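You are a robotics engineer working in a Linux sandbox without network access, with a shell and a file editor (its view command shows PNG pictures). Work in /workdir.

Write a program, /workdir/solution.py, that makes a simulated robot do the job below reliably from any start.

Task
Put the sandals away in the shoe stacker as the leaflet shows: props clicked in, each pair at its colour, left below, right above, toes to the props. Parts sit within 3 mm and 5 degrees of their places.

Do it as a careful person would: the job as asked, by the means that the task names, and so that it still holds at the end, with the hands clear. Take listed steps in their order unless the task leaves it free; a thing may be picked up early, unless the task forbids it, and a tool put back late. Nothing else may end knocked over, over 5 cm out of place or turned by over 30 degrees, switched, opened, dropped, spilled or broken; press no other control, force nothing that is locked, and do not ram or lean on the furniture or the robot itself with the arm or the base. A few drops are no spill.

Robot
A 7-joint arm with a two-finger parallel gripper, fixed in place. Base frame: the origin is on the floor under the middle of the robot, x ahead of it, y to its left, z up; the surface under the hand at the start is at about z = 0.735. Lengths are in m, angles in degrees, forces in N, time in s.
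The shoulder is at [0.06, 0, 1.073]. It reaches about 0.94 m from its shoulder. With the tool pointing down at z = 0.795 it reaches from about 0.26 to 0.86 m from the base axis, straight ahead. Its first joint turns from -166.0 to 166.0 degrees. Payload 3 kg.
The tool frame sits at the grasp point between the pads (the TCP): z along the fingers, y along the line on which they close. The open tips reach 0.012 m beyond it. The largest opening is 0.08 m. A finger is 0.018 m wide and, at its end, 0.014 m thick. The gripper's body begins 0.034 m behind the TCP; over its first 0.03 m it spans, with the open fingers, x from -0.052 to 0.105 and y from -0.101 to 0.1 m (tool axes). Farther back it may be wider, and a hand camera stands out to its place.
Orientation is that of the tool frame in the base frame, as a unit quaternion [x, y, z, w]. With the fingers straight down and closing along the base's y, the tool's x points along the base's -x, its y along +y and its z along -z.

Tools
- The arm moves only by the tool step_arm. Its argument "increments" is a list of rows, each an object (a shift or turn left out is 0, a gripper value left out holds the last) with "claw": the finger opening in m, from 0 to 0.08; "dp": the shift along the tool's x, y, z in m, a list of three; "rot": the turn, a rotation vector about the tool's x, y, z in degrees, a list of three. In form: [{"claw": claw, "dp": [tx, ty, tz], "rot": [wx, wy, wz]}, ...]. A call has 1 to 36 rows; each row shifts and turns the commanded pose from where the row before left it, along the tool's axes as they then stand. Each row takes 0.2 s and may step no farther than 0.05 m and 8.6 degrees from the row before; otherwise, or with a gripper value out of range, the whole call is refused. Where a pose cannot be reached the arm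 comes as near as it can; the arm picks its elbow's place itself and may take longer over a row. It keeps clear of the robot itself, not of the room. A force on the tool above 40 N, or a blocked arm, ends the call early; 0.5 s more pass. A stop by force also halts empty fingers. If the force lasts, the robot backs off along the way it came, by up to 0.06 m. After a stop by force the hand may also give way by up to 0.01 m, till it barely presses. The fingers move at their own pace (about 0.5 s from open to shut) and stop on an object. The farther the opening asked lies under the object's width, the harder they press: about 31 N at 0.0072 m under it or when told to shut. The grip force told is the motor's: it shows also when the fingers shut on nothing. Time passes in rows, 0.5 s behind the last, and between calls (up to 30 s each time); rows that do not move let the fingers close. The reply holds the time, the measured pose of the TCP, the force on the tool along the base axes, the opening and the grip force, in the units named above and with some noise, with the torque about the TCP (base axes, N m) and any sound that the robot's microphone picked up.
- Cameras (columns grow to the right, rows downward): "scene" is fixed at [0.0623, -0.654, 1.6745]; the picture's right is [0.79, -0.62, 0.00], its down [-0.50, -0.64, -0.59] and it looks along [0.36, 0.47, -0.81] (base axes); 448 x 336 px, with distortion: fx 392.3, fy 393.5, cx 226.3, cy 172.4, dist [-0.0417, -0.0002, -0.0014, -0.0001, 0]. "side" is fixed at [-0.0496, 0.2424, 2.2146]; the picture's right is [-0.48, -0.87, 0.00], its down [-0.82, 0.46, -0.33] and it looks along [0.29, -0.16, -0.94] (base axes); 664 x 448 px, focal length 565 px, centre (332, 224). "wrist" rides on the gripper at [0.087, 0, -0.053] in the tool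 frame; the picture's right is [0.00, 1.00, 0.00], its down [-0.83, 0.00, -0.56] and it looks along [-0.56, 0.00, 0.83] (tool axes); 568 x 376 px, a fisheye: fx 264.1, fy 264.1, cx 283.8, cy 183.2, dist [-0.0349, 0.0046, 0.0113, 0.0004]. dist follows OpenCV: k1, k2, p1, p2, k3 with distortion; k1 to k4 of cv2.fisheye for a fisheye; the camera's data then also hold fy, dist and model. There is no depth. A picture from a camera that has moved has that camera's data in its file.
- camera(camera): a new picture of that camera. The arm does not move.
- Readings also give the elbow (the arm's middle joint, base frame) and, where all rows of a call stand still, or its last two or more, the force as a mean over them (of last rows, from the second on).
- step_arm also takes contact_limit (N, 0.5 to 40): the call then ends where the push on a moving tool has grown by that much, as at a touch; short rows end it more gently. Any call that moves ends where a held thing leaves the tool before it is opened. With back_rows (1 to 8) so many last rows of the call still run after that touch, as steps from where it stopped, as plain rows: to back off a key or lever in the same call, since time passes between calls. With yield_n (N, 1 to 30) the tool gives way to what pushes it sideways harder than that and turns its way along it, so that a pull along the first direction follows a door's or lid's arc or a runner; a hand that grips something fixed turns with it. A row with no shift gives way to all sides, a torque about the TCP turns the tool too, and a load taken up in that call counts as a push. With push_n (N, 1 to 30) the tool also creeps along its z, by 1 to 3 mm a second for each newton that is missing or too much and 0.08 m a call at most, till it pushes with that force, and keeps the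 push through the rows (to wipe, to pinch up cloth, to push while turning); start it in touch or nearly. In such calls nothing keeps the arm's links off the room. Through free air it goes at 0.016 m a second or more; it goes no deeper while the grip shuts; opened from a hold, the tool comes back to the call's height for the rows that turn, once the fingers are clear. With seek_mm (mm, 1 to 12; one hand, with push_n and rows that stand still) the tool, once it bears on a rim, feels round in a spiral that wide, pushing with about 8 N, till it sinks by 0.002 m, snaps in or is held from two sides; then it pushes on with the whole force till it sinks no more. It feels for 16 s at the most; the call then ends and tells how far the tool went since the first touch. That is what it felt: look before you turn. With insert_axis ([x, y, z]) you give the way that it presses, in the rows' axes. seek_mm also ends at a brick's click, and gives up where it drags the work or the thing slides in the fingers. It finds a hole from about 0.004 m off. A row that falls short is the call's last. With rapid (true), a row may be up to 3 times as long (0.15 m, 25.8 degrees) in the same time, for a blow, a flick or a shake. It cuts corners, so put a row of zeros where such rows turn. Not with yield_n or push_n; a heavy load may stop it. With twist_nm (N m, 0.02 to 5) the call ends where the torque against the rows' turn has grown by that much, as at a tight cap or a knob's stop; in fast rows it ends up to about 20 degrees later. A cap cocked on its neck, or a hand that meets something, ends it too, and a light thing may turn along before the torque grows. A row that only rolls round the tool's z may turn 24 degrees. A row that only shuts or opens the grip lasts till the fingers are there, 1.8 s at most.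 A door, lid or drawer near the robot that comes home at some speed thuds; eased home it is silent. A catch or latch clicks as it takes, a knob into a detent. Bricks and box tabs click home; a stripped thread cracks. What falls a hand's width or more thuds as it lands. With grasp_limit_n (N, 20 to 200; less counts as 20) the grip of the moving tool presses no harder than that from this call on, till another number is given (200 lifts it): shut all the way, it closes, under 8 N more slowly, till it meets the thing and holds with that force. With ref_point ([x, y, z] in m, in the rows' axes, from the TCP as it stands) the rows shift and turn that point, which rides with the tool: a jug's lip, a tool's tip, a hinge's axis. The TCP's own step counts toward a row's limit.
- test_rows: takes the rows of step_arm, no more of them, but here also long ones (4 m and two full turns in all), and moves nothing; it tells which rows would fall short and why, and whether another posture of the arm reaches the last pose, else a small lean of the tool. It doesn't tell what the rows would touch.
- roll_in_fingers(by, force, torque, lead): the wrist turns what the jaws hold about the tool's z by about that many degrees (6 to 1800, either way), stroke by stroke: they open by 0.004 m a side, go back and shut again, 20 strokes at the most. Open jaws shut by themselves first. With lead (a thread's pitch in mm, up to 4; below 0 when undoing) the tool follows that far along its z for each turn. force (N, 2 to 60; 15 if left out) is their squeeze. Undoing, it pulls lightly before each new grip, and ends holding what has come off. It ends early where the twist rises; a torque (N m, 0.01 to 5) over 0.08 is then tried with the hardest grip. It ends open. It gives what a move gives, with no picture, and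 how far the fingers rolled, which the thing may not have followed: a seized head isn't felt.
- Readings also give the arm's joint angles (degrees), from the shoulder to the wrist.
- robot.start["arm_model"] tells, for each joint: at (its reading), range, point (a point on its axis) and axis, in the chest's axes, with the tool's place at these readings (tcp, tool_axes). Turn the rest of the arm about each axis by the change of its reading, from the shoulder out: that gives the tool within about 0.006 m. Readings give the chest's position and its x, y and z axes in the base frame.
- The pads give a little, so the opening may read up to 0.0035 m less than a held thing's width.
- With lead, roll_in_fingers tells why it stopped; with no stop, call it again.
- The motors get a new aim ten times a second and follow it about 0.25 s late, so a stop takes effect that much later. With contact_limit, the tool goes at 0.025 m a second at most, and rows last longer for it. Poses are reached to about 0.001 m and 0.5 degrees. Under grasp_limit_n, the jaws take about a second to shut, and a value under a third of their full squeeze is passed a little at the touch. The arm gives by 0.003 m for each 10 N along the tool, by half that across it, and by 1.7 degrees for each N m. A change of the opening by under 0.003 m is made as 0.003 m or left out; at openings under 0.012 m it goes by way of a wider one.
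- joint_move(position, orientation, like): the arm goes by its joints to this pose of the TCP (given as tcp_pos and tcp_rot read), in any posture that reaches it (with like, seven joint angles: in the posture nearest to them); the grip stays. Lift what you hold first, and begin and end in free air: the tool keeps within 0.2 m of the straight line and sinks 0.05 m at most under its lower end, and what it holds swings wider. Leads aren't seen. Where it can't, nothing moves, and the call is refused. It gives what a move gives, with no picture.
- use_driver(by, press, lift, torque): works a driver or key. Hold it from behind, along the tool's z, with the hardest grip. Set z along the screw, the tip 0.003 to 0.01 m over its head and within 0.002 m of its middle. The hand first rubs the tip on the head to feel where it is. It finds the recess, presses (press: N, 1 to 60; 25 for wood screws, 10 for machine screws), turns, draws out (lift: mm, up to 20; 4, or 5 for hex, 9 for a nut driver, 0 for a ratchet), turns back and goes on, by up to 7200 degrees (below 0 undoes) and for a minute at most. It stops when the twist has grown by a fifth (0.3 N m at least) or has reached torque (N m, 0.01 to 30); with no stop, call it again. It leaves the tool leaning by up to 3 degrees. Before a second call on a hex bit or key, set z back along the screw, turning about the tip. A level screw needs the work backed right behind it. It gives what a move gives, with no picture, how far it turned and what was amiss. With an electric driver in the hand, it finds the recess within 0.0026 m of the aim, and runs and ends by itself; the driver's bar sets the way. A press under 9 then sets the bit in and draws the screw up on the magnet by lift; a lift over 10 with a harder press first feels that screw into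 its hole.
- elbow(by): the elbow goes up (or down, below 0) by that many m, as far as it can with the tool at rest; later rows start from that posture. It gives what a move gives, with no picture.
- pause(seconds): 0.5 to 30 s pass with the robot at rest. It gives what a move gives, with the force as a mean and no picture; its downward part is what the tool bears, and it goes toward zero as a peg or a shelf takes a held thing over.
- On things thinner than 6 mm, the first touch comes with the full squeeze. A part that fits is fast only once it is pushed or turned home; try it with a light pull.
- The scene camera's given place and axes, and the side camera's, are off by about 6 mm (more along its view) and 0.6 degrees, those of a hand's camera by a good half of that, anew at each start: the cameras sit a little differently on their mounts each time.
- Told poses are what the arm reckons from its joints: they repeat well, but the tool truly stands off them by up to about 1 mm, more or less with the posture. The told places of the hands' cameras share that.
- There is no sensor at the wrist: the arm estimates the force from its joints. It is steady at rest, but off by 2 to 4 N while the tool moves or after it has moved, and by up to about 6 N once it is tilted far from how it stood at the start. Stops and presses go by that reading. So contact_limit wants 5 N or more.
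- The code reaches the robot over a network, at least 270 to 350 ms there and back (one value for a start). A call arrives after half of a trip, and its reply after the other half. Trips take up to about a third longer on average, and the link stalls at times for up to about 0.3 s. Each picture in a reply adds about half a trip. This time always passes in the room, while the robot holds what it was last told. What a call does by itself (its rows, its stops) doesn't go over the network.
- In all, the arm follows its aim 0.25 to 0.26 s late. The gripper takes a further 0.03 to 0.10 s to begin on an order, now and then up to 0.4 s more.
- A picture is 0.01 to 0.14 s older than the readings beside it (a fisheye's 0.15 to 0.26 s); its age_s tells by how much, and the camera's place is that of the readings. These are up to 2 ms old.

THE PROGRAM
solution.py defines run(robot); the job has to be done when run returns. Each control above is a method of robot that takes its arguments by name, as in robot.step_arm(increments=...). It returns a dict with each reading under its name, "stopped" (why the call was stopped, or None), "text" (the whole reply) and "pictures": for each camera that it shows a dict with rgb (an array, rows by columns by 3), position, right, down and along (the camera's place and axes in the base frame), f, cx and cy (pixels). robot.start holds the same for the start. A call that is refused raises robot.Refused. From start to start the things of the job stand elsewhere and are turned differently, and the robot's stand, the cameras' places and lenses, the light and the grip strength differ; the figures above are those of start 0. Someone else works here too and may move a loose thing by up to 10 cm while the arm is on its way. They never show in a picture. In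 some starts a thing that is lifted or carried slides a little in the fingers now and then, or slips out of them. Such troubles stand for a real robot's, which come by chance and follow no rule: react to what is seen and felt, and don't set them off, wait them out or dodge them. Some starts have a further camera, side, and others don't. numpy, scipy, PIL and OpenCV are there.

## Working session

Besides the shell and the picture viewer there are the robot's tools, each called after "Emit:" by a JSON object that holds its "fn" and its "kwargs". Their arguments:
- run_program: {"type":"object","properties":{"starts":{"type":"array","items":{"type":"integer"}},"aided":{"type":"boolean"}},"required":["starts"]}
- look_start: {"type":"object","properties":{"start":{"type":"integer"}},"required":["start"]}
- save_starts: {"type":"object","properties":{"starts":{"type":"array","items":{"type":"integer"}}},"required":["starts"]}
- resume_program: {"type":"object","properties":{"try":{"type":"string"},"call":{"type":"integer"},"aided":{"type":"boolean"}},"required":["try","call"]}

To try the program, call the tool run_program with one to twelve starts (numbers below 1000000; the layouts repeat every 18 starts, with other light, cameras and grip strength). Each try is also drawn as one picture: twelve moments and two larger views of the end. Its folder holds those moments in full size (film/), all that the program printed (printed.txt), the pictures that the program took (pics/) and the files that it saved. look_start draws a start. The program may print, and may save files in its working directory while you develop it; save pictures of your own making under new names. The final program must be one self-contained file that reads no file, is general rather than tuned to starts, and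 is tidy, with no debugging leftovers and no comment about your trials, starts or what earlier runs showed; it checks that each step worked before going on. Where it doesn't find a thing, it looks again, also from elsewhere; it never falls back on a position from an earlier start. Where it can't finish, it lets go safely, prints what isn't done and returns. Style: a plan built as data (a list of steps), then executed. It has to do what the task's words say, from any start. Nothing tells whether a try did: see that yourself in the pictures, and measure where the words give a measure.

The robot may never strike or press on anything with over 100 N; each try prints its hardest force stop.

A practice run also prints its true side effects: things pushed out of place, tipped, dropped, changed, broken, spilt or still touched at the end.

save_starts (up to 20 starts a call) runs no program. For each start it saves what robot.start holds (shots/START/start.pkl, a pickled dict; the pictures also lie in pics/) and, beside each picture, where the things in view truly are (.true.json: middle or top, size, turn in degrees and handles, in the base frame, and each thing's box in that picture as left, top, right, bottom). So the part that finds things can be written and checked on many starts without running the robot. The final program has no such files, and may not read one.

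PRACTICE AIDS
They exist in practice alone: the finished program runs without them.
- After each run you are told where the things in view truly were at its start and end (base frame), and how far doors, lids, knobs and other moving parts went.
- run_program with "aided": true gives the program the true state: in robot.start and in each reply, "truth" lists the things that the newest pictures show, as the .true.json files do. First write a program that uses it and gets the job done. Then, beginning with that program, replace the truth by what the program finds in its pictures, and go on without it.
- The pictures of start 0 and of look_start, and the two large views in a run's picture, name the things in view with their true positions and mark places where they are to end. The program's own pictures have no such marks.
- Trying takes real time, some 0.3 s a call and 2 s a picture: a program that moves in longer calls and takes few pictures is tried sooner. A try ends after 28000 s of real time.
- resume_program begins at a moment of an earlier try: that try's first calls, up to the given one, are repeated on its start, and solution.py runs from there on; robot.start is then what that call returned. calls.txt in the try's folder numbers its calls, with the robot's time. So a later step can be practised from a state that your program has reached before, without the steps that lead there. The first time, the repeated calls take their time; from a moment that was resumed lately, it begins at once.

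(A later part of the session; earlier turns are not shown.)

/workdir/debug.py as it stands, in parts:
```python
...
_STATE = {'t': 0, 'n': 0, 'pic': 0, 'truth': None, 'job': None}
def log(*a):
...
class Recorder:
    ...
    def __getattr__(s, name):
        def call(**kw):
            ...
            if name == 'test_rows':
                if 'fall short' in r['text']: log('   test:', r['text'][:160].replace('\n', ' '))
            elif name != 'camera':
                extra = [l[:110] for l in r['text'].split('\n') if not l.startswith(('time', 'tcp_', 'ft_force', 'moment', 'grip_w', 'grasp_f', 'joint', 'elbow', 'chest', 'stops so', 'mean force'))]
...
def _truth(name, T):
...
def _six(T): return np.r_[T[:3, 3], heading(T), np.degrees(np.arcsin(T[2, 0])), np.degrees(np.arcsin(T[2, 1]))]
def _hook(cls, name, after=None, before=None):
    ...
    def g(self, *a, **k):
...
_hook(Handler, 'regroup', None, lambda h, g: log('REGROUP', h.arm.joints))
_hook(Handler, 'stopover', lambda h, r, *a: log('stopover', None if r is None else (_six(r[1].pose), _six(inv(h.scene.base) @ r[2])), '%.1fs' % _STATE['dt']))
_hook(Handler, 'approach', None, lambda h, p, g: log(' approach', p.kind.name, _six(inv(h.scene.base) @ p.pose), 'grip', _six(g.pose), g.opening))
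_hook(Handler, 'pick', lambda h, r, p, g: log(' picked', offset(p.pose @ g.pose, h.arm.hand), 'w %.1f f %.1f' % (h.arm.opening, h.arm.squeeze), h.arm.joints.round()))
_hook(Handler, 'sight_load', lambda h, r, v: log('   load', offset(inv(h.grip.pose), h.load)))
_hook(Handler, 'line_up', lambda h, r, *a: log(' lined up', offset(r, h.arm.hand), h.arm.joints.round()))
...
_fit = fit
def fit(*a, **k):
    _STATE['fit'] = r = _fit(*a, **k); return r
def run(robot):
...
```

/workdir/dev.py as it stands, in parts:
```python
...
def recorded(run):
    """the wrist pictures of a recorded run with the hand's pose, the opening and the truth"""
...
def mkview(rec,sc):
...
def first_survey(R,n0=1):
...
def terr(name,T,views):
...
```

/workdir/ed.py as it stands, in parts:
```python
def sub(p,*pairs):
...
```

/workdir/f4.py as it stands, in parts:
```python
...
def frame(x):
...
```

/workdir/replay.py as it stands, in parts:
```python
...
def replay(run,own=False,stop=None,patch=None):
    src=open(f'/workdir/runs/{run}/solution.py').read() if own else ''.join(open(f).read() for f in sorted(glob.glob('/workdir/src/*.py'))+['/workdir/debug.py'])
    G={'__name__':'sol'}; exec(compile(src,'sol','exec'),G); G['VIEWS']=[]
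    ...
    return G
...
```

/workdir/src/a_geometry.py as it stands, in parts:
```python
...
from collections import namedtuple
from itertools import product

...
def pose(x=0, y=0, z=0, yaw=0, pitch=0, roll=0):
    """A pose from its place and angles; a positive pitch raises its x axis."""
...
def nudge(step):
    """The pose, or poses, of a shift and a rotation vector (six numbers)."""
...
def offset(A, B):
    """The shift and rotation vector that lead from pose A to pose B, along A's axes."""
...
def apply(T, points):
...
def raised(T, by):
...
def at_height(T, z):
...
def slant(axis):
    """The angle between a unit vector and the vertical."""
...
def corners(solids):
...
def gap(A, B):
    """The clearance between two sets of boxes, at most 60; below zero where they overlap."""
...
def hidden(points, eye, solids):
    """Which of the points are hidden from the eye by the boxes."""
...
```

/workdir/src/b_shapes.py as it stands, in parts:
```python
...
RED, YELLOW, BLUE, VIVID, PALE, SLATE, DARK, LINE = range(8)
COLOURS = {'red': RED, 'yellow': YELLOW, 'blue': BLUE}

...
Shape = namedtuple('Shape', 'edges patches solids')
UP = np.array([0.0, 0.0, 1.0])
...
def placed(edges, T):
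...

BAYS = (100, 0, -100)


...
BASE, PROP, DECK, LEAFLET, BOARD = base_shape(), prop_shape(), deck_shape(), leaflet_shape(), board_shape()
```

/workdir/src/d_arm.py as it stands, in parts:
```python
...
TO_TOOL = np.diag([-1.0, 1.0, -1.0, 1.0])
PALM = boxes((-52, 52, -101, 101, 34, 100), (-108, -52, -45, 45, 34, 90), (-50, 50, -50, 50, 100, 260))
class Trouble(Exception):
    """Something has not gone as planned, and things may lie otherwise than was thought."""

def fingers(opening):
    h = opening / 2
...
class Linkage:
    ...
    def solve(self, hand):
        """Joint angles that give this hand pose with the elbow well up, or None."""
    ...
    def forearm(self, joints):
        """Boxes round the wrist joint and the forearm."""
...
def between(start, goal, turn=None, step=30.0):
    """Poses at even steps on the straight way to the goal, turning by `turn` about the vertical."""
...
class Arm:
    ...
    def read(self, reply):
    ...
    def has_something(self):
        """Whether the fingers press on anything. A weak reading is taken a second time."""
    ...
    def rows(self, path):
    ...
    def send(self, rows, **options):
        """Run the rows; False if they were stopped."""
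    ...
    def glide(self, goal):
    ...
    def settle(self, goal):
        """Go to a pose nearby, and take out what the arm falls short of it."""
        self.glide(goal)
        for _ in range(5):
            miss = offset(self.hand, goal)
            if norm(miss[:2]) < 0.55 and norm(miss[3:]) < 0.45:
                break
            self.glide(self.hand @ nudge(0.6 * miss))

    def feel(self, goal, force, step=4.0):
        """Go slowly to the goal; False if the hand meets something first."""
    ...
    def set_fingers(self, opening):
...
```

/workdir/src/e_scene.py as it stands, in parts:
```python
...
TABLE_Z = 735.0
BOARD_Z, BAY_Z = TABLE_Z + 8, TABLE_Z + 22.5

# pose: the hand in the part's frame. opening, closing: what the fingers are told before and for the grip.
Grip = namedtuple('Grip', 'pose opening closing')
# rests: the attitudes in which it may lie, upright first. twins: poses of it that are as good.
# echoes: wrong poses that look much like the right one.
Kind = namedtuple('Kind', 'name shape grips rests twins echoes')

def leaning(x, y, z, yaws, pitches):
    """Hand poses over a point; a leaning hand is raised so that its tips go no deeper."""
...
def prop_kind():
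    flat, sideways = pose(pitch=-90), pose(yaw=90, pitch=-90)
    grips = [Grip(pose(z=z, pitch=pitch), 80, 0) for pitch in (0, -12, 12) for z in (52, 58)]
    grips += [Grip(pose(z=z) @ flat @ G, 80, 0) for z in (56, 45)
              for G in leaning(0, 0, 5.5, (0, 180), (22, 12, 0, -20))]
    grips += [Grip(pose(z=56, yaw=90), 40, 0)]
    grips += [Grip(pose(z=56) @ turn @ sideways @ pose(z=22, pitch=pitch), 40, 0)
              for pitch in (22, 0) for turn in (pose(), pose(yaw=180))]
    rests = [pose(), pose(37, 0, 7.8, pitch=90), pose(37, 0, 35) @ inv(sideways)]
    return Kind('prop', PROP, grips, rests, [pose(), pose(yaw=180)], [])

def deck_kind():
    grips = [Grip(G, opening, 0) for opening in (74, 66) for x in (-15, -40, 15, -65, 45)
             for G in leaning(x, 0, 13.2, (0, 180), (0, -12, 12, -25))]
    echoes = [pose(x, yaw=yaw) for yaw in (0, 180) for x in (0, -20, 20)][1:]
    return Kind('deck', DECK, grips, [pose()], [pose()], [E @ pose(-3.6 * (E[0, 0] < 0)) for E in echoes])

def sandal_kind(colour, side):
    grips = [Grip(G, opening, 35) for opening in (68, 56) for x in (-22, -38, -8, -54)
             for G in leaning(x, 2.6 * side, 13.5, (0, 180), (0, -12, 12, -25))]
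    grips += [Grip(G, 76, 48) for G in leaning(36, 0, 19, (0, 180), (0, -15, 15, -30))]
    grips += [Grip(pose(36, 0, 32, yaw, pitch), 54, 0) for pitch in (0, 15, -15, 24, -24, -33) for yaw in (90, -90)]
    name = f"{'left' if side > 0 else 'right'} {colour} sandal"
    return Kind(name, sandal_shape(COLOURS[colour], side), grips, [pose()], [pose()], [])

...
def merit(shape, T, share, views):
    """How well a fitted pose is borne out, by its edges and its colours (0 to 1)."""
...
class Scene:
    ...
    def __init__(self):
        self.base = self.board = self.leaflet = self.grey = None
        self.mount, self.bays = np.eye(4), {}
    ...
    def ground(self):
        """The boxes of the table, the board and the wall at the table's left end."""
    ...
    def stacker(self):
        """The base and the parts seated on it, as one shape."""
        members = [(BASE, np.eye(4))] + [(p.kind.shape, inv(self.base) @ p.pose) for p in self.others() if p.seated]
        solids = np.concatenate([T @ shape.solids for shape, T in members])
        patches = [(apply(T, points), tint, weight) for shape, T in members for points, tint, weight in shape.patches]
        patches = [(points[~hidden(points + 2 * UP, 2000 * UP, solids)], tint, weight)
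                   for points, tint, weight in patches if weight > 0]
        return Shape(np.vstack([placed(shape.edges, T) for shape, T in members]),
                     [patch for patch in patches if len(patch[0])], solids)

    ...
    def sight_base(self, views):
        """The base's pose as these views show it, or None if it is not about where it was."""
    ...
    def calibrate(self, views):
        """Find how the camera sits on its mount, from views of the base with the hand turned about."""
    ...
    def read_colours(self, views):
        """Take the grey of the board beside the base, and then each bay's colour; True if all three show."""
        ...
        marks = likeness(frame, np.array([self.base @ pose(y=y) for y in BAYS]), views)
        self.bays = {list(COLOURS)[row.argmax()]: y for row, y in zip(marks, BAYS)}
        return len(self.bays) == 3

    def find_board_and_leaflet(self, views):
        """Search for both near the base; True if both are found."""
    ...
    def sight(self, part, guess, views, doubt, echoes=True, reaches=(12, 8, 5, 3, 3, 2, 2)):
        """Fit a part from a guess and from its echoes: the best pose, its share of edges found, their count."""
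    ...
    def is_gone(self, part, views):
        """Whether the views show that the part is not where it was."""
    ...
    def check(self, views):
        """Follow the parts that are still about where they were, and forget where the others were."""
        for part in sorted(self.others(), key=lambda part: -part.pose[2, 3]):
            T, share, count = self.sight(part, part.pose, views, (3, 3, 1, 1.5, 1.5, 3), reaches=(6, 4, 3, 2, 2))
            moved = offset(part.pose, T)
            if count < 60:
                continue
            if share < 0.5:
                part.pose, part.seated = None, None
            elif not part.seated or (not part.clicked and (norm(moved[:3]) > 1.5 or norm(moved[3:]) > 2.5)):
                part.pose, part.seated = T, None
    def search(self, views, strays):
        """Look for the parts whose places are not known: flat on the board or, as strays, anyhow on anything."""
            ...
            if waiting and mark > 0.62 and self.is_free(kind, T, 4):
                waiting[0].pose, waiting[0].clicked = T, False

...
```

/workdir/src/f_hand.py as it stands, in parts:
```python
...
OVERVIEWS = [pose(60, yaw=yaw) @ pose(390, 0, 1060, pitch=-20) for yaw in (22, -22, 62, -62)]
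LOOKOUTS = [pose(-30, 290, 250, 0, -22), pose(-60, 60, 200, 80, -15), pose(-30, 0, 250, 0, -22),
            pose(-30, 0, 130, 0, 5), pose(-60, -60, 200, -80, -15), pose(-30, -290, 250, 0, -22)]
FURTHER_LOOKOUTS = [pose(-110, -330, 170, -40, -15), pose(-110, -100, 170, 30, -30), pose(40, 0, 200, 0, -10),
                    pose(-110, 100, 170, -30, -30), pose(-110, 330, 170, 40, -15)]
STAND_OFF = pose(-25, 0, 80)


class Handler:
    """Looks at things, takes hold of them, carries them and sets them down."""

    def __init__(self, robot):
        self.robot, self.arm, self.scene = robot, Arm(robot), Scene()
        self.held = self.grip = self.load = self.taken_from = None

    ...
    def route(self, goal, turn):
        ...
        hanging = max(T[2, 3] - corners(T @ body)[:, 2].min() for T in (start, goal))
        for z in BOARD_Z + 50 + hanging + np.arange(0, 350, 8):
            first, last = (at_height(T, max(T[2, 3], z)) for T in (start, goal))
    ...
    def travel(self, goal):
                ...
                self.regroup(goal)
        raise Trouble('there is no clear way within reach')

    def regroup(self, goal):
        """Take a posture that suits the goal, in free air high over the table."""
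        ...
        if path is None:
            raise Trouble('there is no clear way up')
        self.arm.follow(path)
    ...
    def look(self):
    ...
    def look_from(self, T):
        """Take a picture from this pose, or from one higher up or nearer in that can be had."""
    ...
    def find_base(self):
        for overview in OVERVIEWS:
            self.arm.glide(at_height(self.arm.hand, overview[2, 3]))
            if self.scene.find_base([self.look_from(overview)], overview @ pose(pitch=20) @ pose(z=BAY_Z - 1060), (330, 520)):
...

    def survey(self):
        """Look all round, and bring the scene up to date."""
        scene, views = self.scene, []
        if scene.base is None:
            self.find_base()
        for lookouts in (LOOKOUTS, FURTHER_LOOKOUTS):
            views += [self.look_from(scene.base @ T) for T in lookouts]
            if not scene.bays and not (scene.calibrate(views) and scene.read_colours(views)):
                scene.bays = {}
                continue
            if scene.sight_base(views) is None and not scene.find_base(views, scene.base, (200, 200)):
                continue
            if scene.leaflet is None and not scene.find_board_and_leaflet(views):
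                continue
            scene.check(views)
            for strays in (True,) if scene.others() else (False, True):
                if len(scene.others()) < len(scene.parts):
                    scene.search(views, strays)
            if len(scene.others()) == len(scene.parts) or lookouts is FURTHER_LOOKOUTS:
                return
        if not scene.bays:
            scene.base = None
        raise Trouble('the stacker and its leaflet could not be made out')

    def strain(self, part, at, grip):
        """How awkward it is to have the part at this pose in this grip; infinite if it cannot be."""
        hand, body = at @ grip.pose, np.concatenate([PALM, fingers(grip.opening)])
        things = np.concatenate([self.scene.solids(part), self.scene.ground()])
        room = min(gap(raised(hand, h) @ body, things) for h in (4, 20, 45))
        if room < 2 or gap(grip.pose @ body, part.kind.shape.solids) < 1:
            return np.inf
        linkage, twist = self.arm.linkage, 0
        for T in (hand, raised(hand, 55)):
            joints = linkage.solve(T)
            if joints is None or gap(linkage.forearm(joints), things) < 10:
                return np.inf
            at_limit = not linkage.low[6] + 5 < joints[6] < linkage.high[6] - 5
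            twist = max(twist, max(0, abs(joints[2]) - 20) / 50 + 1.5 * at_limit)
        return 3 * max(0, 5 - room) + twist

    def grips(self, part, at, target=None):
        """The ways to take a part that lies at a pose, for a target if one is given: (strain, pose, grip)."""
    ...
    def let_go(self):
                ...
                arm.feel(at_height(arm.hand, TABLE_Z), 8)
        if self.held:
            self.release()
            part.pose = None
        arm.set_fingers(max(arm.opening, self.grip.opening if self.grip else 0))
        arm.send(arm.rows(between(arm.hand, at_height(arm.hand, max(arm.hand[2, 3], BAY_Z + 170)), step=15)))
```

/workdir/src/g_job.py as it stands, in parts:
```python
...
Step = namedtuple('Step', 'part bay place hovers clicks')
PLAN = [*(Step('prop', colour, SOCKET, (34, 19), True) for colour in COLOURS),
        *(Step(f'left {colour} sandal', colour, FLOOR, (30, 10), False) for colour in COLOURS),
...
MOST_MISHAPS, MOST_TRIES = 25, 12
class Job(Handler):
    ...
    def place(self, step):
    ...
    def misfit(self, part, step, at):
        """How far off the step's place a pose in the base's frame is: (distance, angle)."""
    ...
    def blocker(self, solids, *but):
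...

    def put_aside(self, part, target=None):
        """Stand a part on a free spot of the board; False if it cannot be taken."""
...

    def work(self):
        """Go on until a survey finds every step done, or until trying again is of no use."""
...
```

View /workdir/v/a.png

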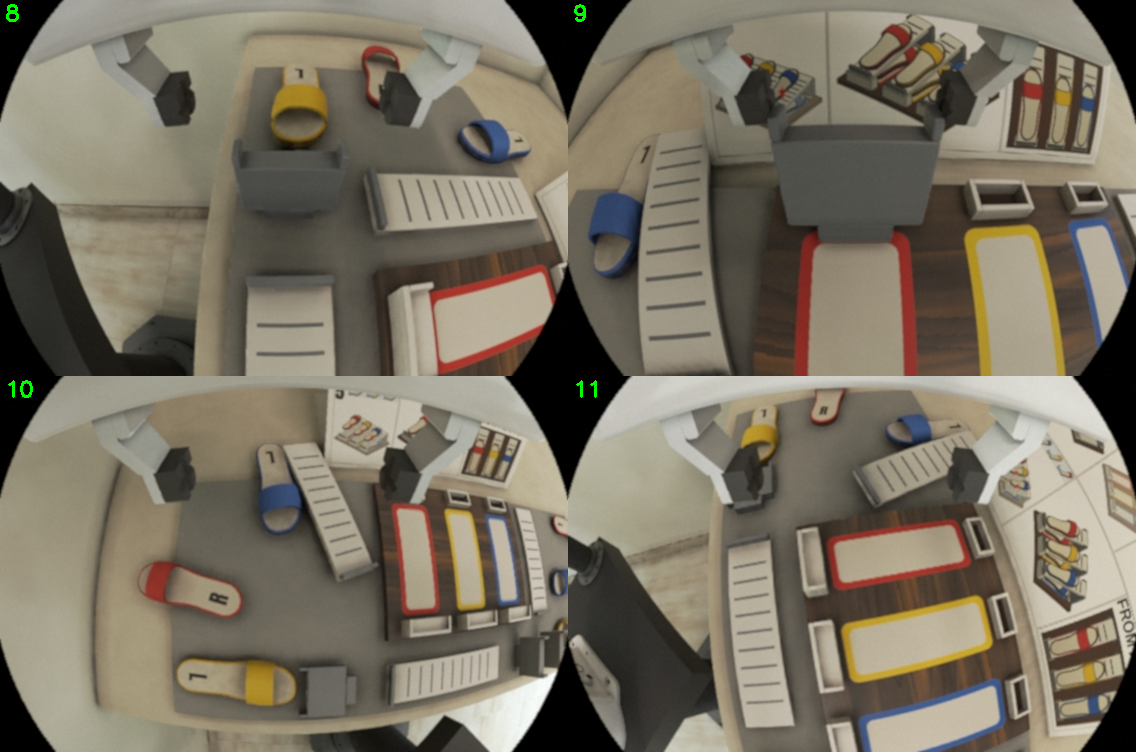

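```bash
cd /workdir && python3 - <<'E'
from ed import sub
sub('b_shapes.py',
('''BAYS = (100, 0, -100)
''','''def joined(*members):
    """One shape out of (shape, pose) pairs."""
    return Shape(np.vstack([placed(shape.edges, T) for shape, T in members]),
                 [(apply(T, points), tint, weight) for shape, T in members for points, tint, weight in shape.patches],
                 np.concatenate([T @ shape.solids for shape, T in members]))


BAYS = (100, 0, -100)
'''),
("COLOURS = {'red': RED, 'yellow': YELLOW, 'blue': BLUE}","COLOURS = {'yellow': YELLOW, 'red': RED, 'blue': BLUE}"))
sub('d_arm.py',
('''        self.glide(goal)
        for _ in range(5):
            miss = offset(self.hand, goal)
            if norm(miss[:2]) < 0.55 and norm(miss[3:]) < 0.45:
                break
            self.glide(self.hand @ nudge(0.6 * miss))''','''        for _ in range(6):
            miss = offset(self.hand, goal)
            if norm(miss[:2]) < 0.55 and abs(miss[2]) < 1.5 and norm(miss[3:]) < 0.45:
                break
            self.glide(goal if norm(miss) > 2.5 else self.hand @ nudge(0.6 * miss))'''))
sub('e_scene.py',
('''# pose: the hand in the part's frame. opening, closing: what the fingers are told before and for the grip.
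Grip = namedtuple('Grip', 'pose opening closing')
# rests: the attitudes in which it may lie, upright first. twins: poses of it that are as good.
# echoes: wrong poses that look much like the right one.
Kind = namedtuple('Kind', 'name shape grips rests twins echoes')''',
'''# pose: the hand in the part's frame. The others: what the fingers are told before, for and after the grip.
Grip = namedtuple('Grip', 'pose opening closing parting')
# rests: the attitudes in which it may lie, upright first. twins: poses of it that are as good.
# echoes: wrong poses that look much like the right one. sag: extra room to leave under it when it is carried.
Kind = namedtuple('Kind', 'name shape grips rests twins echoes sag')'''),
('''    grips = [Grip(pose(z=z, pitch=pitch), 80, 0) for pitch in (0, -12, 12) for z in (52, 58)]
    grips += [Grip(pose(z=z) @ flat @ G, 80, 0) for z in (56, 45)
              for G in leaning(0, 0, 5.5, (0, 180), (22, 12, 0, -20))]
    grips += [Grip(pose(z=56, yaw=90), 40, 0)]
    grips += [Grip(pose(z=56) @ turn @ sideways @ pose(z=22, pitch=pitch), 40, 0)
              for pitch in (22, 0) for turn in (pose(), pose(yaw=180))]
    rests = [pose(), pose(37, 0, 7.8, pitch=90), pose(37, 0, 35) @ inv(sideways)]
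    return Kind('prop', PROP, grips, rests, [pose(), pose(yaw=180)], [])''',
'''    grips = [Grip(pose(z=z, pitch=pitch), 80, 0, 76) for pitch in (0, -12, 12) for z in (52, 58)]
    grips += [Grip(pose(z=z) @ flat @ G, 80, 0, 78) for z in (57, 45, 30)
              for G in leaning(0, 0, 5.5, (0, 180), (22, 14, 7, 0, -20))]
    grips += [Grip(pose(z=56, yaw=90), 40, 0, 30)]
    grips += [Grip(pose(z=z) @ sideways @ pose(z=22, yaw=yaw, pitch=pitch), 40, 0, 30)
              for z in (52, 35) for pitch in (25, 0, -25) for yaw in (0, 180)]
    grips += [Grip(pose(z=14, pitch=180, yaw=90) @ pose(pitch=pitch), 40, 0, 30) for pitch in (0, 30)]
    rests = [pose(), pose(37, 0, 7.8, pitch=90), pose(37, 0, 35) @ inv(sideways)]
    return Kind('prop', PROP, grips, rests, [pose(), pose(yaw=180)], [], 20)'''),
('''    grips = [Grip(G, opening, 0) for opening in (74, 66)''','''    grips = [Grip(G, opening, 0, 66) for opening in (74, 66)'''),
("[E @ pose(-3.6 * (E[0, 0] < 0)) for E in echoes])","[E @ pose(-3.6 * (E[0, 0] < 0)) for E in echoes], 0)"),
("[Grip(G, opening, 35) for opening in (68, 56)","[Grip(G, opening, 35, 56) for opening in (68, 56)"),
("Grip(G, 76, 48)","Grip(G, 76, 48, 70)"),
("yaw, pitch), 54, 0)","yaw, pitch), 54, 0, 50)"),
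("grips, [pose()], [pose()], [])","grips, [pose()], [pose()], [], 0)"),
('''        members = [(BASE, np.eye(4))] + [(p.kind.shape, inv(self.base) @ p.pose) for p in self.others() if p.seated]
        solids = np.concatenate([T @ shape.solids for shape, T in members])
        patches = [(apply(T, points), tint, weight) for shape, T in members for points, tint, weight in shape.patches]
        patches = [(points[~hidden(points + 2 * UP, 2000 * UP, solids)], tint, weight)
                   for points, tint, weight in patches if weight > 0]
        return Shape(np.vstack([placed(shape.edges, T) for shape, T in members]),
                     [patch for patch in patches if len(patch[0])], solids)''',
'''        whole = joined((BASE, pose()), *((p.kind.shape, inv(self.base) @ p.pose) for p in self.others() if p.seated))
        patches = [(points[~hidden(points + 2 * UP, 2000 * UP, whole.solids)], tint, weight)
                   for points, tint, weight in whole.patches if weight > 0]
        return whole._replace(patches=[patch for patch in patches if len(patch[0])])'''),
('''            T, share, count = self.sight(part, part.pose, views, (3, 3, 1, 1.5, 1.5, 3), reaches=(6, 4, 3, 2, 2))
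            moved = offset(part.pose, T)
            if count < 60:
                continue
''','''            T, share, count = self.sight(part, part.pose, views, (3, 3, 1, 1.5, 1.5, 3), reaches=(6, 4, 3, 2, 2))
            moved = offset(part.pose, T)
            if count < 60 or part.clicked:
                continue
'''),
("elif not part.seated or (not part.clicked and (norm(moved[:3]) > 1.5 or norm(moved[3:]) > 2.5)):","elif not part.seated or norm(moved[:3]) > 1.5 or norm(moved[3:]) > 2.5:"),
("waiting[0].pose, waiting[0].clicked = T, False","waiting[0].pose = T"),
("        self.base = self.board = self.leaflet = self.grey = None","        self.base = self.board = self.leaflet = self.grey = None"),
)
s=open('src/f_hand.py').read()
a=s.index("    def survey(self):")
s=s[:a]+'''    def survey(self):
        """Look all round, and bring the scene up to date."""
        scene, views = self.scene, []
        if not scene.bays:
            self.find_base()
        for lookouts in (LOOKOUTS, FURTHER_LOOKOUTS):
            middle = scene.base if scene.leaflet is None else scene.board @ pose(50, 0, 14.5)
            for T in lookouts:
                with suppress(OutOfReach):
                    views.append(self.look_from(middle @ T))
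            if not scene.bays and not (scene.calibrate(views) and scene.read_colours(views)):
                continue
            if scene.sight_base(views) is None and not scene.find_base(views, middle, (200, 250)):
                continue
            if scene.leaflet is None and not scene.find_board_and_leaflet(views):
                continue
            scene.check(views)
            for strays in (True,) if scene.others() else (False, True):
                if len(scene.others()) < len(scene.parts):
                    scene.search(views, strays)
            if len(scene.others()) == len(scene.parts) or lookouts is FURTHER_LOOKOUTS:
                return
        raise Trouble('the stacker and its leaflet could not be made out')

    def strain(self, part, at, grip, opening):
        """How awkward it is to have the part at this pose in this grip; infinite if it cannot be."""
        hand, body = at @ grip.pose, np.concatenate([PALM, fingers(opening)])
        if corners(hand @ body)[:, 2].min() < TABLE_Z - 2 or gap(grip.pose @ body, part.kind.shape.solids) < 1:
            return np.inf
        things = np.concatenate([self.scene.solids(part), self.scene.ground()])
        room = min(gap(raised(hand, h) @ body, things) for h in (4, 20, 45))
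        if room < 2:
            return np.inf
        linkage, twist = self.arm.linkage, 0
        for T in (hand, raised(hand, 55)):
            joints = linkage.solve(T)
            if joints is None or gap(linkage.forearm(joints), things) < 10:
                return np.inf
            at_limit = not linkage.low[6] + 5 < joints[6] < linkage.high[6] - 5
            twist = max(twist, max(0, abs(joints[2]) - 20) / 50 + 1.5 * at_limit)
        return 3 * max(0, 5 - room) + twist

    def ways(self, part, at, target=None):
        """The ways to take a part that lies at a pose, for a target if one is given."""
        for rank, grip in enumerate(part.kind.grips):
            strain = rank / 8
            if target is not None:
                suits = slant((target @ grip.pose)[:3, 2]) < 40 and abs(grip.pose[1, 1]) > 0.9
                strain += self.strain(part, target, grip, grip.parting) if suits else np.inf
            for twin in part.kind.twins if strain < np.inf else ():
                way = Way(strain + self.strain(part, at @ twin, grip, grip.opening), at @ twin, grip)
                if way.strain < np.inf:
                    yield way

    def best_way(self, part, at, target=None):
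        """The least awkward of those ways, or None if there is none."""
        best = None
        for way in self.ways(part, at, target):
            if best is None or way.strain < best.strain:
                best = way
            if best.strain < 1:
                break
        return best

    def spots(self, part, rest, near, shun=None):
        """Free spots on the board for a part in this attitude, those nearest to the given poses first."""
        board, solids, others = self.scene.board, part.kind.shape.solids, self.scene.solids(part)
        places = sorted((board @ pose(x, y) for x in range(-125, 126, 25) for y in range(-400, 401, 25)),
                        key=lambda T: sum(norm(T[:3, 3] - N[:3, 3]) for N in near))
        spots = [T for place in places for T in (place @ pose(yaw=yaw) @ rest for yaw in range(0, 360, 30))
                 if (abs(corners(inv(board) @ T @ solids)[:, :2]) < (165, 440)).all()
                 and gap(T @ solids, others) > 20 and (shun is None or gap(T @ solids, shun) > 55)]
        return spots[::len(spots) // 150 + 1]

    def stopover(self, part, target=None, shun=None):
        """A way to take a part, and a free spot from which it gets on towards the target; or None."""
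        kind, body = part.kind, np.concatenate([PALM, fingers(80)])
        ways = sorted(self.ways(part, part.pose), key=lambda way: way.strain)

        def serves(grip, rest):
            return corners(rest @ grip.pose @ body)[:, 2].min() > -2

        def onward(spot, rest):
            if rest is kind.rests[0]:
                way = self.best_way(part, spot, target)
                return way.strain if way else np.inf
            return min((self.strain(part, spot @ twin, grip, grip.opening) for twin in kind.twins
                        for grip in kind.grips if serves(grip, kind.rests[0])), default=np.inf)

        for rest in kind.rests:
            usable = [way for way in ways if serves(way.grip, rest)][:5]
            spots = self.spots(part, rest, [T for T in (part.pose, target) if T is not None], shun) if usable else []
            for bearable, way, spot in product((2, 8, 99), usable, spots):
                if self.strain(part, spot, way.grip, way.grip.parting) < bearable and onward(spot, rest) < bearable:
                    return way, spot
        return None

    def approach(self, part, way):
        """Go up to a part and find its pose closely; False if the grip then no longer suits."""
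        part.pose, grip = way.at, way.grip
        self.arm.set_fingers(grip.opening)
        if abs(self.arm.joints[2]) > 50:
            self.regroup(part.pose @ grip.pose)
        views = [self.look_from(part.pose @ grip.pose @ STAND_OFF)]
        T, share, count = self.scene.sight(part, part.pose, views, (6, 6, 2, 2, 2, 6))
        if count < 30 or merit(part.kind.shape, T, share, views) < 0.6:
            part.pose = part.seated = None
            raise Trouble(f'the {part.kind.name} is not where it was')
        part.pose = T
        for other in self.scene.others(part):
            if not other.seated and gap(other.solids(), part.solids()) < 60 and self.scene.is_gone(other, views):
                raise Trouble(f'the {other.kind.name} has been moved')
        return self.strain(part, T, grip, grip.opening) < np.inf

    def pick(self, part, grip):
        arm, goal = self.arm, part.pose @ grip.pose
        self.grip = grip
        self.travel(raised(goal, 40))
        if not arm.feel(goal, 8):
            if arm.hand[2, 3] - goal[2, 3] > 4:
                raise Trouble(f'the fingers met something at the {part.kind.name}')
            arm.glide(raised(arm.hand, 1))
        arm.set_fingers(grip.closing)
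        if not arm.has_something():
            raise Trouble(f'the fingers missed the {part.kind.name}')
        part.seated, arm.holding = None, True
        self.held, self.load = part, inv(arm.hand) @ part.pose

    def sight_load(self, views):
        """Find how the held part sits in the fingers, in which it may have slid or swung; False if unclear."""
        part, hand = self.held, self.arm.hand
        shape = joined((part.kind.shape, self.load))
        doubt, others = (3, 1.5, 3, 2, 4, 1.5), self.scene.solids(part)
        fits = [fit(shape, hand, views, doubt, others, (5, 3, 2, 2))]
        if fits[0][1] < 0.8:
            slides = product((0, -8, 8), (0,), (0, -6, -13, -20, -27, -34), (0,), (0, -8, 8, -17, 17, -28, 28))
            fits += [fit(shape, hand @ pose(*slide), views, doubt, others, (10, 6, 3, 2))
                     for slide in slides if slide[2] > -part.kind.sag * 2 - 10]
        T, share, count = max(fits, key=lambda f: merit(shape, f[0], f[1], views) + 0.06 * (f is fits[0]))
        if share < 0.5 or count < 20:
            return False
        part.pose = T @ self.load
        self.load = inv(hand) @ part.pose
        return True

    def line_up(self, place, hovers):
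        """Bring the held part over a place on the base, by sight; returns the hand's pose for that place."""
        (high, low), name = hovers, self.held.kind.name
        goal, hover = self.scene.base @ place @ inv(self.load), high
        self.travel(raised(goal, hover))
        for _ in range(6):
            views = [self.look()]
            seen, base = self.sight_load(views), self.scene.sight_base(views)
            slide = offset(self.grip.pose, inv(self.load))
            if not seen or norm(slide[:3]) > 14 or norm(slide[3:]) > 20:
                raise Trouble(f'the {name} has shifted too far in the fingers')
            if base is None:
                raise Trouble('the base is not where it was')
            before, goal = goal, base @ place @ inv(self.load)
            if gap(goal @ PALM, self.scene.solids(self.held)) < 2:
                raise Trouble(f'there is no room for the hand to put the {name} in')
            change = abs(offset(before, goal)).max()
            if hover == low and change < 1:
                break
            hover = low if change < 4 else high
            self.arm.glide(raised(goal, hover))
        self.arm.settle(raised(goal, low))
        return goal

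    def lower(self, goal):
        """Let the held part down until it bears; False if that is well above the goal."""
        for force in (6, 9):
            self.arm.feel(raised(goal, -1.5), force, step=3)
            if self.arm.hand[2, 3] - goal[2, 3] < 3:
                return True
        return False

    def click_in(self, goal):
        """Push the held part into its socket until it snaps; False if it stays on the rim."""
        arm = self.arm
        arm.sounds = ''
        arm.feel(goal, 10, step=2)
        if 'snap' not in arm.sounds and arm.hand[2, 3] - goal[2, 3] > 6:
            arm.send([{}] * 8, push_n=25, seek_mm=3, insert_axis=(-UP @ (arm.hand @ TO_TOOL)[:3, :3]).tolist())
        if 'snap' not in arm.sounds and arm.hand[2, 3] - goal[2, 3] > 8:
            return False
        for force in (25, 30):
            if 'snap' not in arm.sounds:
                arm.send([{}] * 10, push_n=force)
        self.held.clicked = arm.sounds.rfind('snap') > arm.sounds.rfind('pop')
        return True

    def release(self):
        part, self.held, self.arm.holding = self.held, None, False
        part.pose = self.arm.hand @ self.load
        self.arm.set_fingers(self.grip.parting)

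    def set_down(self, spot):
        """Put the held part on a spot of the board."""
        self.travel(raised(spot @ inv(self.load), 45))
        if self.sight_load([self.look()]):
            with suppress(OutOfReach):
                self.travel(raised(spot @ inv(self.load), 15))
        self.arm.feel(raised(self.arm.hand, -50), 7)
        self.release()

    def let_go(self):
        """After trouble: put down what is still held, and draw the open hand up."""
        arm, part = self.arm, self.held
        with suppress(Trouble, self.robot.Refused):
            if part and arm.has_something():
                grip = self.grip._replace(pose=inv(self.load))
                spots = (spot for rest in part.kind.rests for spot in self.spots(part, rest, [arm.hand]))
                spot = next((spot for spot in spots if self.strain(part, spot, grip, grip.parting) < 8), None)
                if spot is not None:
                    self.set_down(spot)
        if self.held:
            arm.holding = False
            if arm.has_something():
                arm.feel(at_height(arm.hand, TABLE_Z), 8)
            self.release()
            part.pose = None
        if self.grip and arm.opening < self.grip.parting - 3:
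            arm.set_fingers(self.grip.parting)
        arm.send(arm.rows(between(arm.hand, at_height(arm.hand, max(arm.hand[2, 3], BAY_Z + 150)), step=15)))
'''
open('src/f_hand.py','w').write(s)
sub('f_hand.py',
("STAND_OFF = pose(-25, 0, 80)\n","""STAND_OFF = pose(-25, 0, 80)

# A way to take a part. at: its pose, or the twin of it that the grip is meant for.
Way = namedtuple('Way', 'strain at grip')
"""),
("self.held = self.grip = self.load = self.taken_from = None","self.held = self.grip = self.load = None"),
('''        for z in BOARD_Z + 50 + hanging''','''        if self.held:
            sagged = inv(start) @ raised(start @ self.load, -self.held.kind.sag)
            body = np.concatenate([body, sagged @ self.held.kind.shape.solids])
        for z in BOARD_Z + 50 + hanging'''),
("raise Trouble('there is no clear way within reach')","raise OutOfReach('there is no clear way within reach')"),
("raise Trouble('there is no clear way up')","raise OutOfReach('there is no clear way up')"),
('''        for overview in OVERVIEWS:
''','''        self.scene.base = None
        for overview in OVERVIEWS:
'''))
sub('d_arm.py',
('''def fingers(opening):''','''class OutOfReach(Trouble):
    """The arm cannot go where it was to go."""


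def fingers(opening):'''))
sub('e_scene.py',
('''        self.bays = {list(COLOURS)[row.argmax()]: y for row, y in zip(marks, BAYS)}
        return len(self.bays) == 3''','''        bays = {list(COLOURS)[row.argmax()]: y for row, y in zip(marks, BAYS)}
        self.bays = bays if len(bays) == len(BAYS) else {}
        return bool(self.bays)'''))
sub('a_geometry.py',("from itertools import product","from contextlib import suppress\nfrom itertools import product"))
s=open('src/g_job.py').read()
a=s.index("    def put_aside("); b=s.index("    def work(self)")
s=s[:a]+'''    def put_aside(self, part, target=None, shun=None):
        """Move a part to a free spot of the board; False if there is no way to do that."""
        found = self.stopover(part, target, shun)
        if found and self.approach(part, found[0]):
            self.pick(part, found[0].grip)
            self.set_down(found[1])
        return bool(found)

    def make_room(self, part, *targets):
        """Put aside something that is close to a part or to where it has to go, if possible something loose."""
        near = np.concatenate([T @ part.kind.shape.solids for T in (part.pose, *targets)])
        distances = {other: gap(other.solids(), near) for other in self.scene.others(part) if not other.clicked}
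        for other in sorted(distances, key=lambda other: (bool(other.seated), distances[other])):
            if distances[other] < 50 and self.put_aside(self.blocker(other.solids(), other, part) or other, shun=near):
                return
        raise Trouble(f'the {part.kind.name} cannot be taken where it lies')

    def inspect(self, part, step, hand):
        """Look at a part that should be in its place, and count it as seated if it is."""
        scene = self.scene
        part.pose = scene.base @ self.place(step) if part.clicked else part.pose
        part.seated = step if part.clicked else None
        views = [self.look_from(hand @ STAND_OFF)]
        base = scene.sight_base(views)
        if base is None:
            raise Trouble('the base is not where it was')
        T, share, count = scene.sight(part, base @ self.place(step), views, (4, 4, 1.5, 2, 2, 4))
        if count < 30 or merit(part.kind.shape, T, share, views) < 0.55:
            part.pose, part.seated, part.clicked = None, None, False
            raise Trouble(f'the {step.part} is not to be seen in its place')
        if not part.clicked:
            distance, angle = self.misfit(part, step, inv(base) @ T)
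            part.pose = scene.base @ inv(base) @ T
            part.seated = step if distance < 1.8 and angle < 3 and not step.clicks else None

    def put_in(self, step):
        for _ in range(3):
            goal = self.line_up(self.place(step), step.hovers)
            if self.click_in(goal) if step.clicks else self.lower(goal):
                return
        raise Trouble(f'the {step.part} does not go into its place')

    def attempt(self, step):
        """Do the step or, if something has to be done first, that."""
        scene = self.scene
        target = scene.base @ self.place(step)
        parts = [part for part in scene.others() if part.kind.name == step.part and not part.seated]
        if not parts:
            raise Trouble(f'no {step.part} is to be seen')
        part = min(parts, key=lambda part: norm(part.pose[:3, 3] - target[:3, 3]))
        other = self.blocker(target @ part.kind.shape.solids, part) or self.blocker(part.solids(), part)
        if other:
            return self.put_aside(other, shun=target @ part.kind.shape.solids) or self.make_room(other)
        way = self.best_way(part, part.pose, target)
        if way is None:
            return self.put_aside(part, target) or self.make_room(part, target)
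        if not self.approach(part, way):
            return
        distance, angle = self.misfit(part, step, inv(scene.base) @ part.pose)
        if distance < 3 and angle < 5 and not step.clicks:
            self.inspect(part, step, part.pose @ way.grip.pose)
            if part.seated:
                return
        self.pick(part, way.grip)
        if step.clicks and distance < 8 and angle < 10:
            self.click_in(self.arm.hand)
            part.clicked = part.clicked or distance < 2
        else:
            self.put_in(step)
        self.release()
        self.inspect(part, step, self.arm.hand)

'''+s[b:]
s=s.replace("(34, 19), True","(50, 19), True")
open('src/g_job.py','w').write(s)
sub('/workdir/debug.py',
("_hook(Handler, 'stopover', lambda h, r, *a: log('stopover', None if r is None else (_six(r[1].pose), _six(inv(h.scene.base) @ r[2])), '%.1fs' % _STATE['dt']))",
 "_hook(Handler, 'stopover', lambda h, r, p, *a: log('stopover', p.kind.name, None if r is None else (_six(r[0].grip.pose), _six(inv(h.scene.base) @ r[1])), '%.1fs' % _STATE['dt']))"),
("lambda h, p, g: log(' approach', p.kind.name, _six(inv(h.scene.base) @ p.pose), 'grip', _six(g.pose), g.opening))","lambda h, p, w: log(' approach', p.kind.name, _six(inv(h.scene.base) @ p.pose), 'grip', _six(w.grip.pose), w.grip.opening, 'strain %.1f' % w.strain))"),
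("lambda h, r, v: log('   load', offset(inv(h.grip.pose), h.load)))","lambda h, r, v: log('   load', r, offset(h.grip.pose, inv(h.load)), 'fits', _STATE['fits'] - _STATE['f0'], 'first %.2f n %d' % _STATE['hist'][_STATE['f0']], 'best %.2f' % max(x[0] for x in _STATE['hist'][_STATE['f0']:]), _truth(h.held.kind.name, h.held.pose)), lambda h, v: _STATE.update(f0=_STATE['fits']))"),
("    _STATE['fit'] = r = _fit(*a, **k); return r","    _STATE['fit'] = r = _fit(*a, **k); _STATE['fits'] += 1; _STATE['hist'].append(r[1:]); return r\n_STATE.update(fits=0, hist=[]); MOST_MISHAPS, MOST_TRIES = 7, 7"),
("if 'fall short' in r['text']: log('   test:', r['text'][:160].replace('\\n', ' '))","if 'fall short' in r['text']: log('   test:', r['text'][r['text'].find('(row'):][:90].replace('\\n', ' '))"),
)
E
./build.sh; cat > t14.py <<'E'
from dev import *
# in-hand fits on recorded pictures
class H(Handler):
    def __init__(s,sc,hand): s.scene=sc; s.arm=type('A',(),{})(); s.arm.hand=hand
for run,cases in (('009_start1',[(9,0,0)]),('009_start8',[(9,0,0),(10,0,0),(11,0,0),(12,0,0)])):
    R=recorded(run); sc,V=first_survey(R)
    for k,pi,gi in cases:
        v=mkview(R[k-1],sc); h=H(sc,v.hand); h.held=sc.parts[pi]; h.grip=h.held.kind.grips[gi]; h.load=inv(h.grip.pose); h.held.pose=v.hand@h.load
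        t=time.time(); r=h.sight_load([v]); print(run,k,r,offset(inv(h.grip.pose),h.load),terr(h.held.kind.name,h.held.pose,[v]),round(time.time()-t,2))
E
python3 t14.py
```

```text
1415 solution.py
009_start1 9 True [-20.84   0.52 -30.19  -0.    15.24   0.02] err [-1.4  0.3 -0. ] yaw 0.2 tilt 15.1/15 1.33
009_start8 9 True [ 0.66  0.92  0.54 -0.06  0.4   0.32] err [ 1.   1.1 -0.2] yaw 0.5 tilt 0.7/1 0.01
009_start8 10 True [ 0.94  1.08  0.76 -0.04  0.03  0.3 ] err [ 0.4  1.2 -0.4] yaw 0.1 tilt 0.2/0 0.01
009_start8 11 True [ 1.28  1.09  0.74  0.16 -0.53  0.34] err [ 0.6  1.4 -0.4] yaw 0.7 tilt 7.2/7 0.01
009_start8 12 True [ 1.11  0.33  0.43 -0.17  0.04  0.05] err [ 1.   1.1 -0.1] yaw -0.2 tilt 0.5/0 0.01
```

```bash
cd /workdir; ls; wc -l src/*.py debug.py
```

```text
aided1.py
boxfit.py
build.sh
cal0.npy
cal0.py
d0.npy
debug.py
dev.py
e2.py
ed.py
f1.py
f2.py
f3.py
f4.py
geo.py
kin.py
lay.py
leaf.pkl
lg.sh
lib0.py
lib1.py
mont.py
pics
refine.py
replay.py
runs
shots
solution.py
src
start0
t1.py
t10.py
t11.py
t12.py
t13.py
t14.py
t2.py
t3.py
t4.py
t5.py
t6.py
t7.py
t8.py
t9.py
undist.py
v
  111 src/a_geometry.py
  153 src/b_shapes.py
  196 src/c_vision.py
  177 src/d_arm.py
  230 src/e_scene.py
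  316 src/f_hand.py
  138 src/g_job.py
   94 debug.py
 1415 total
```

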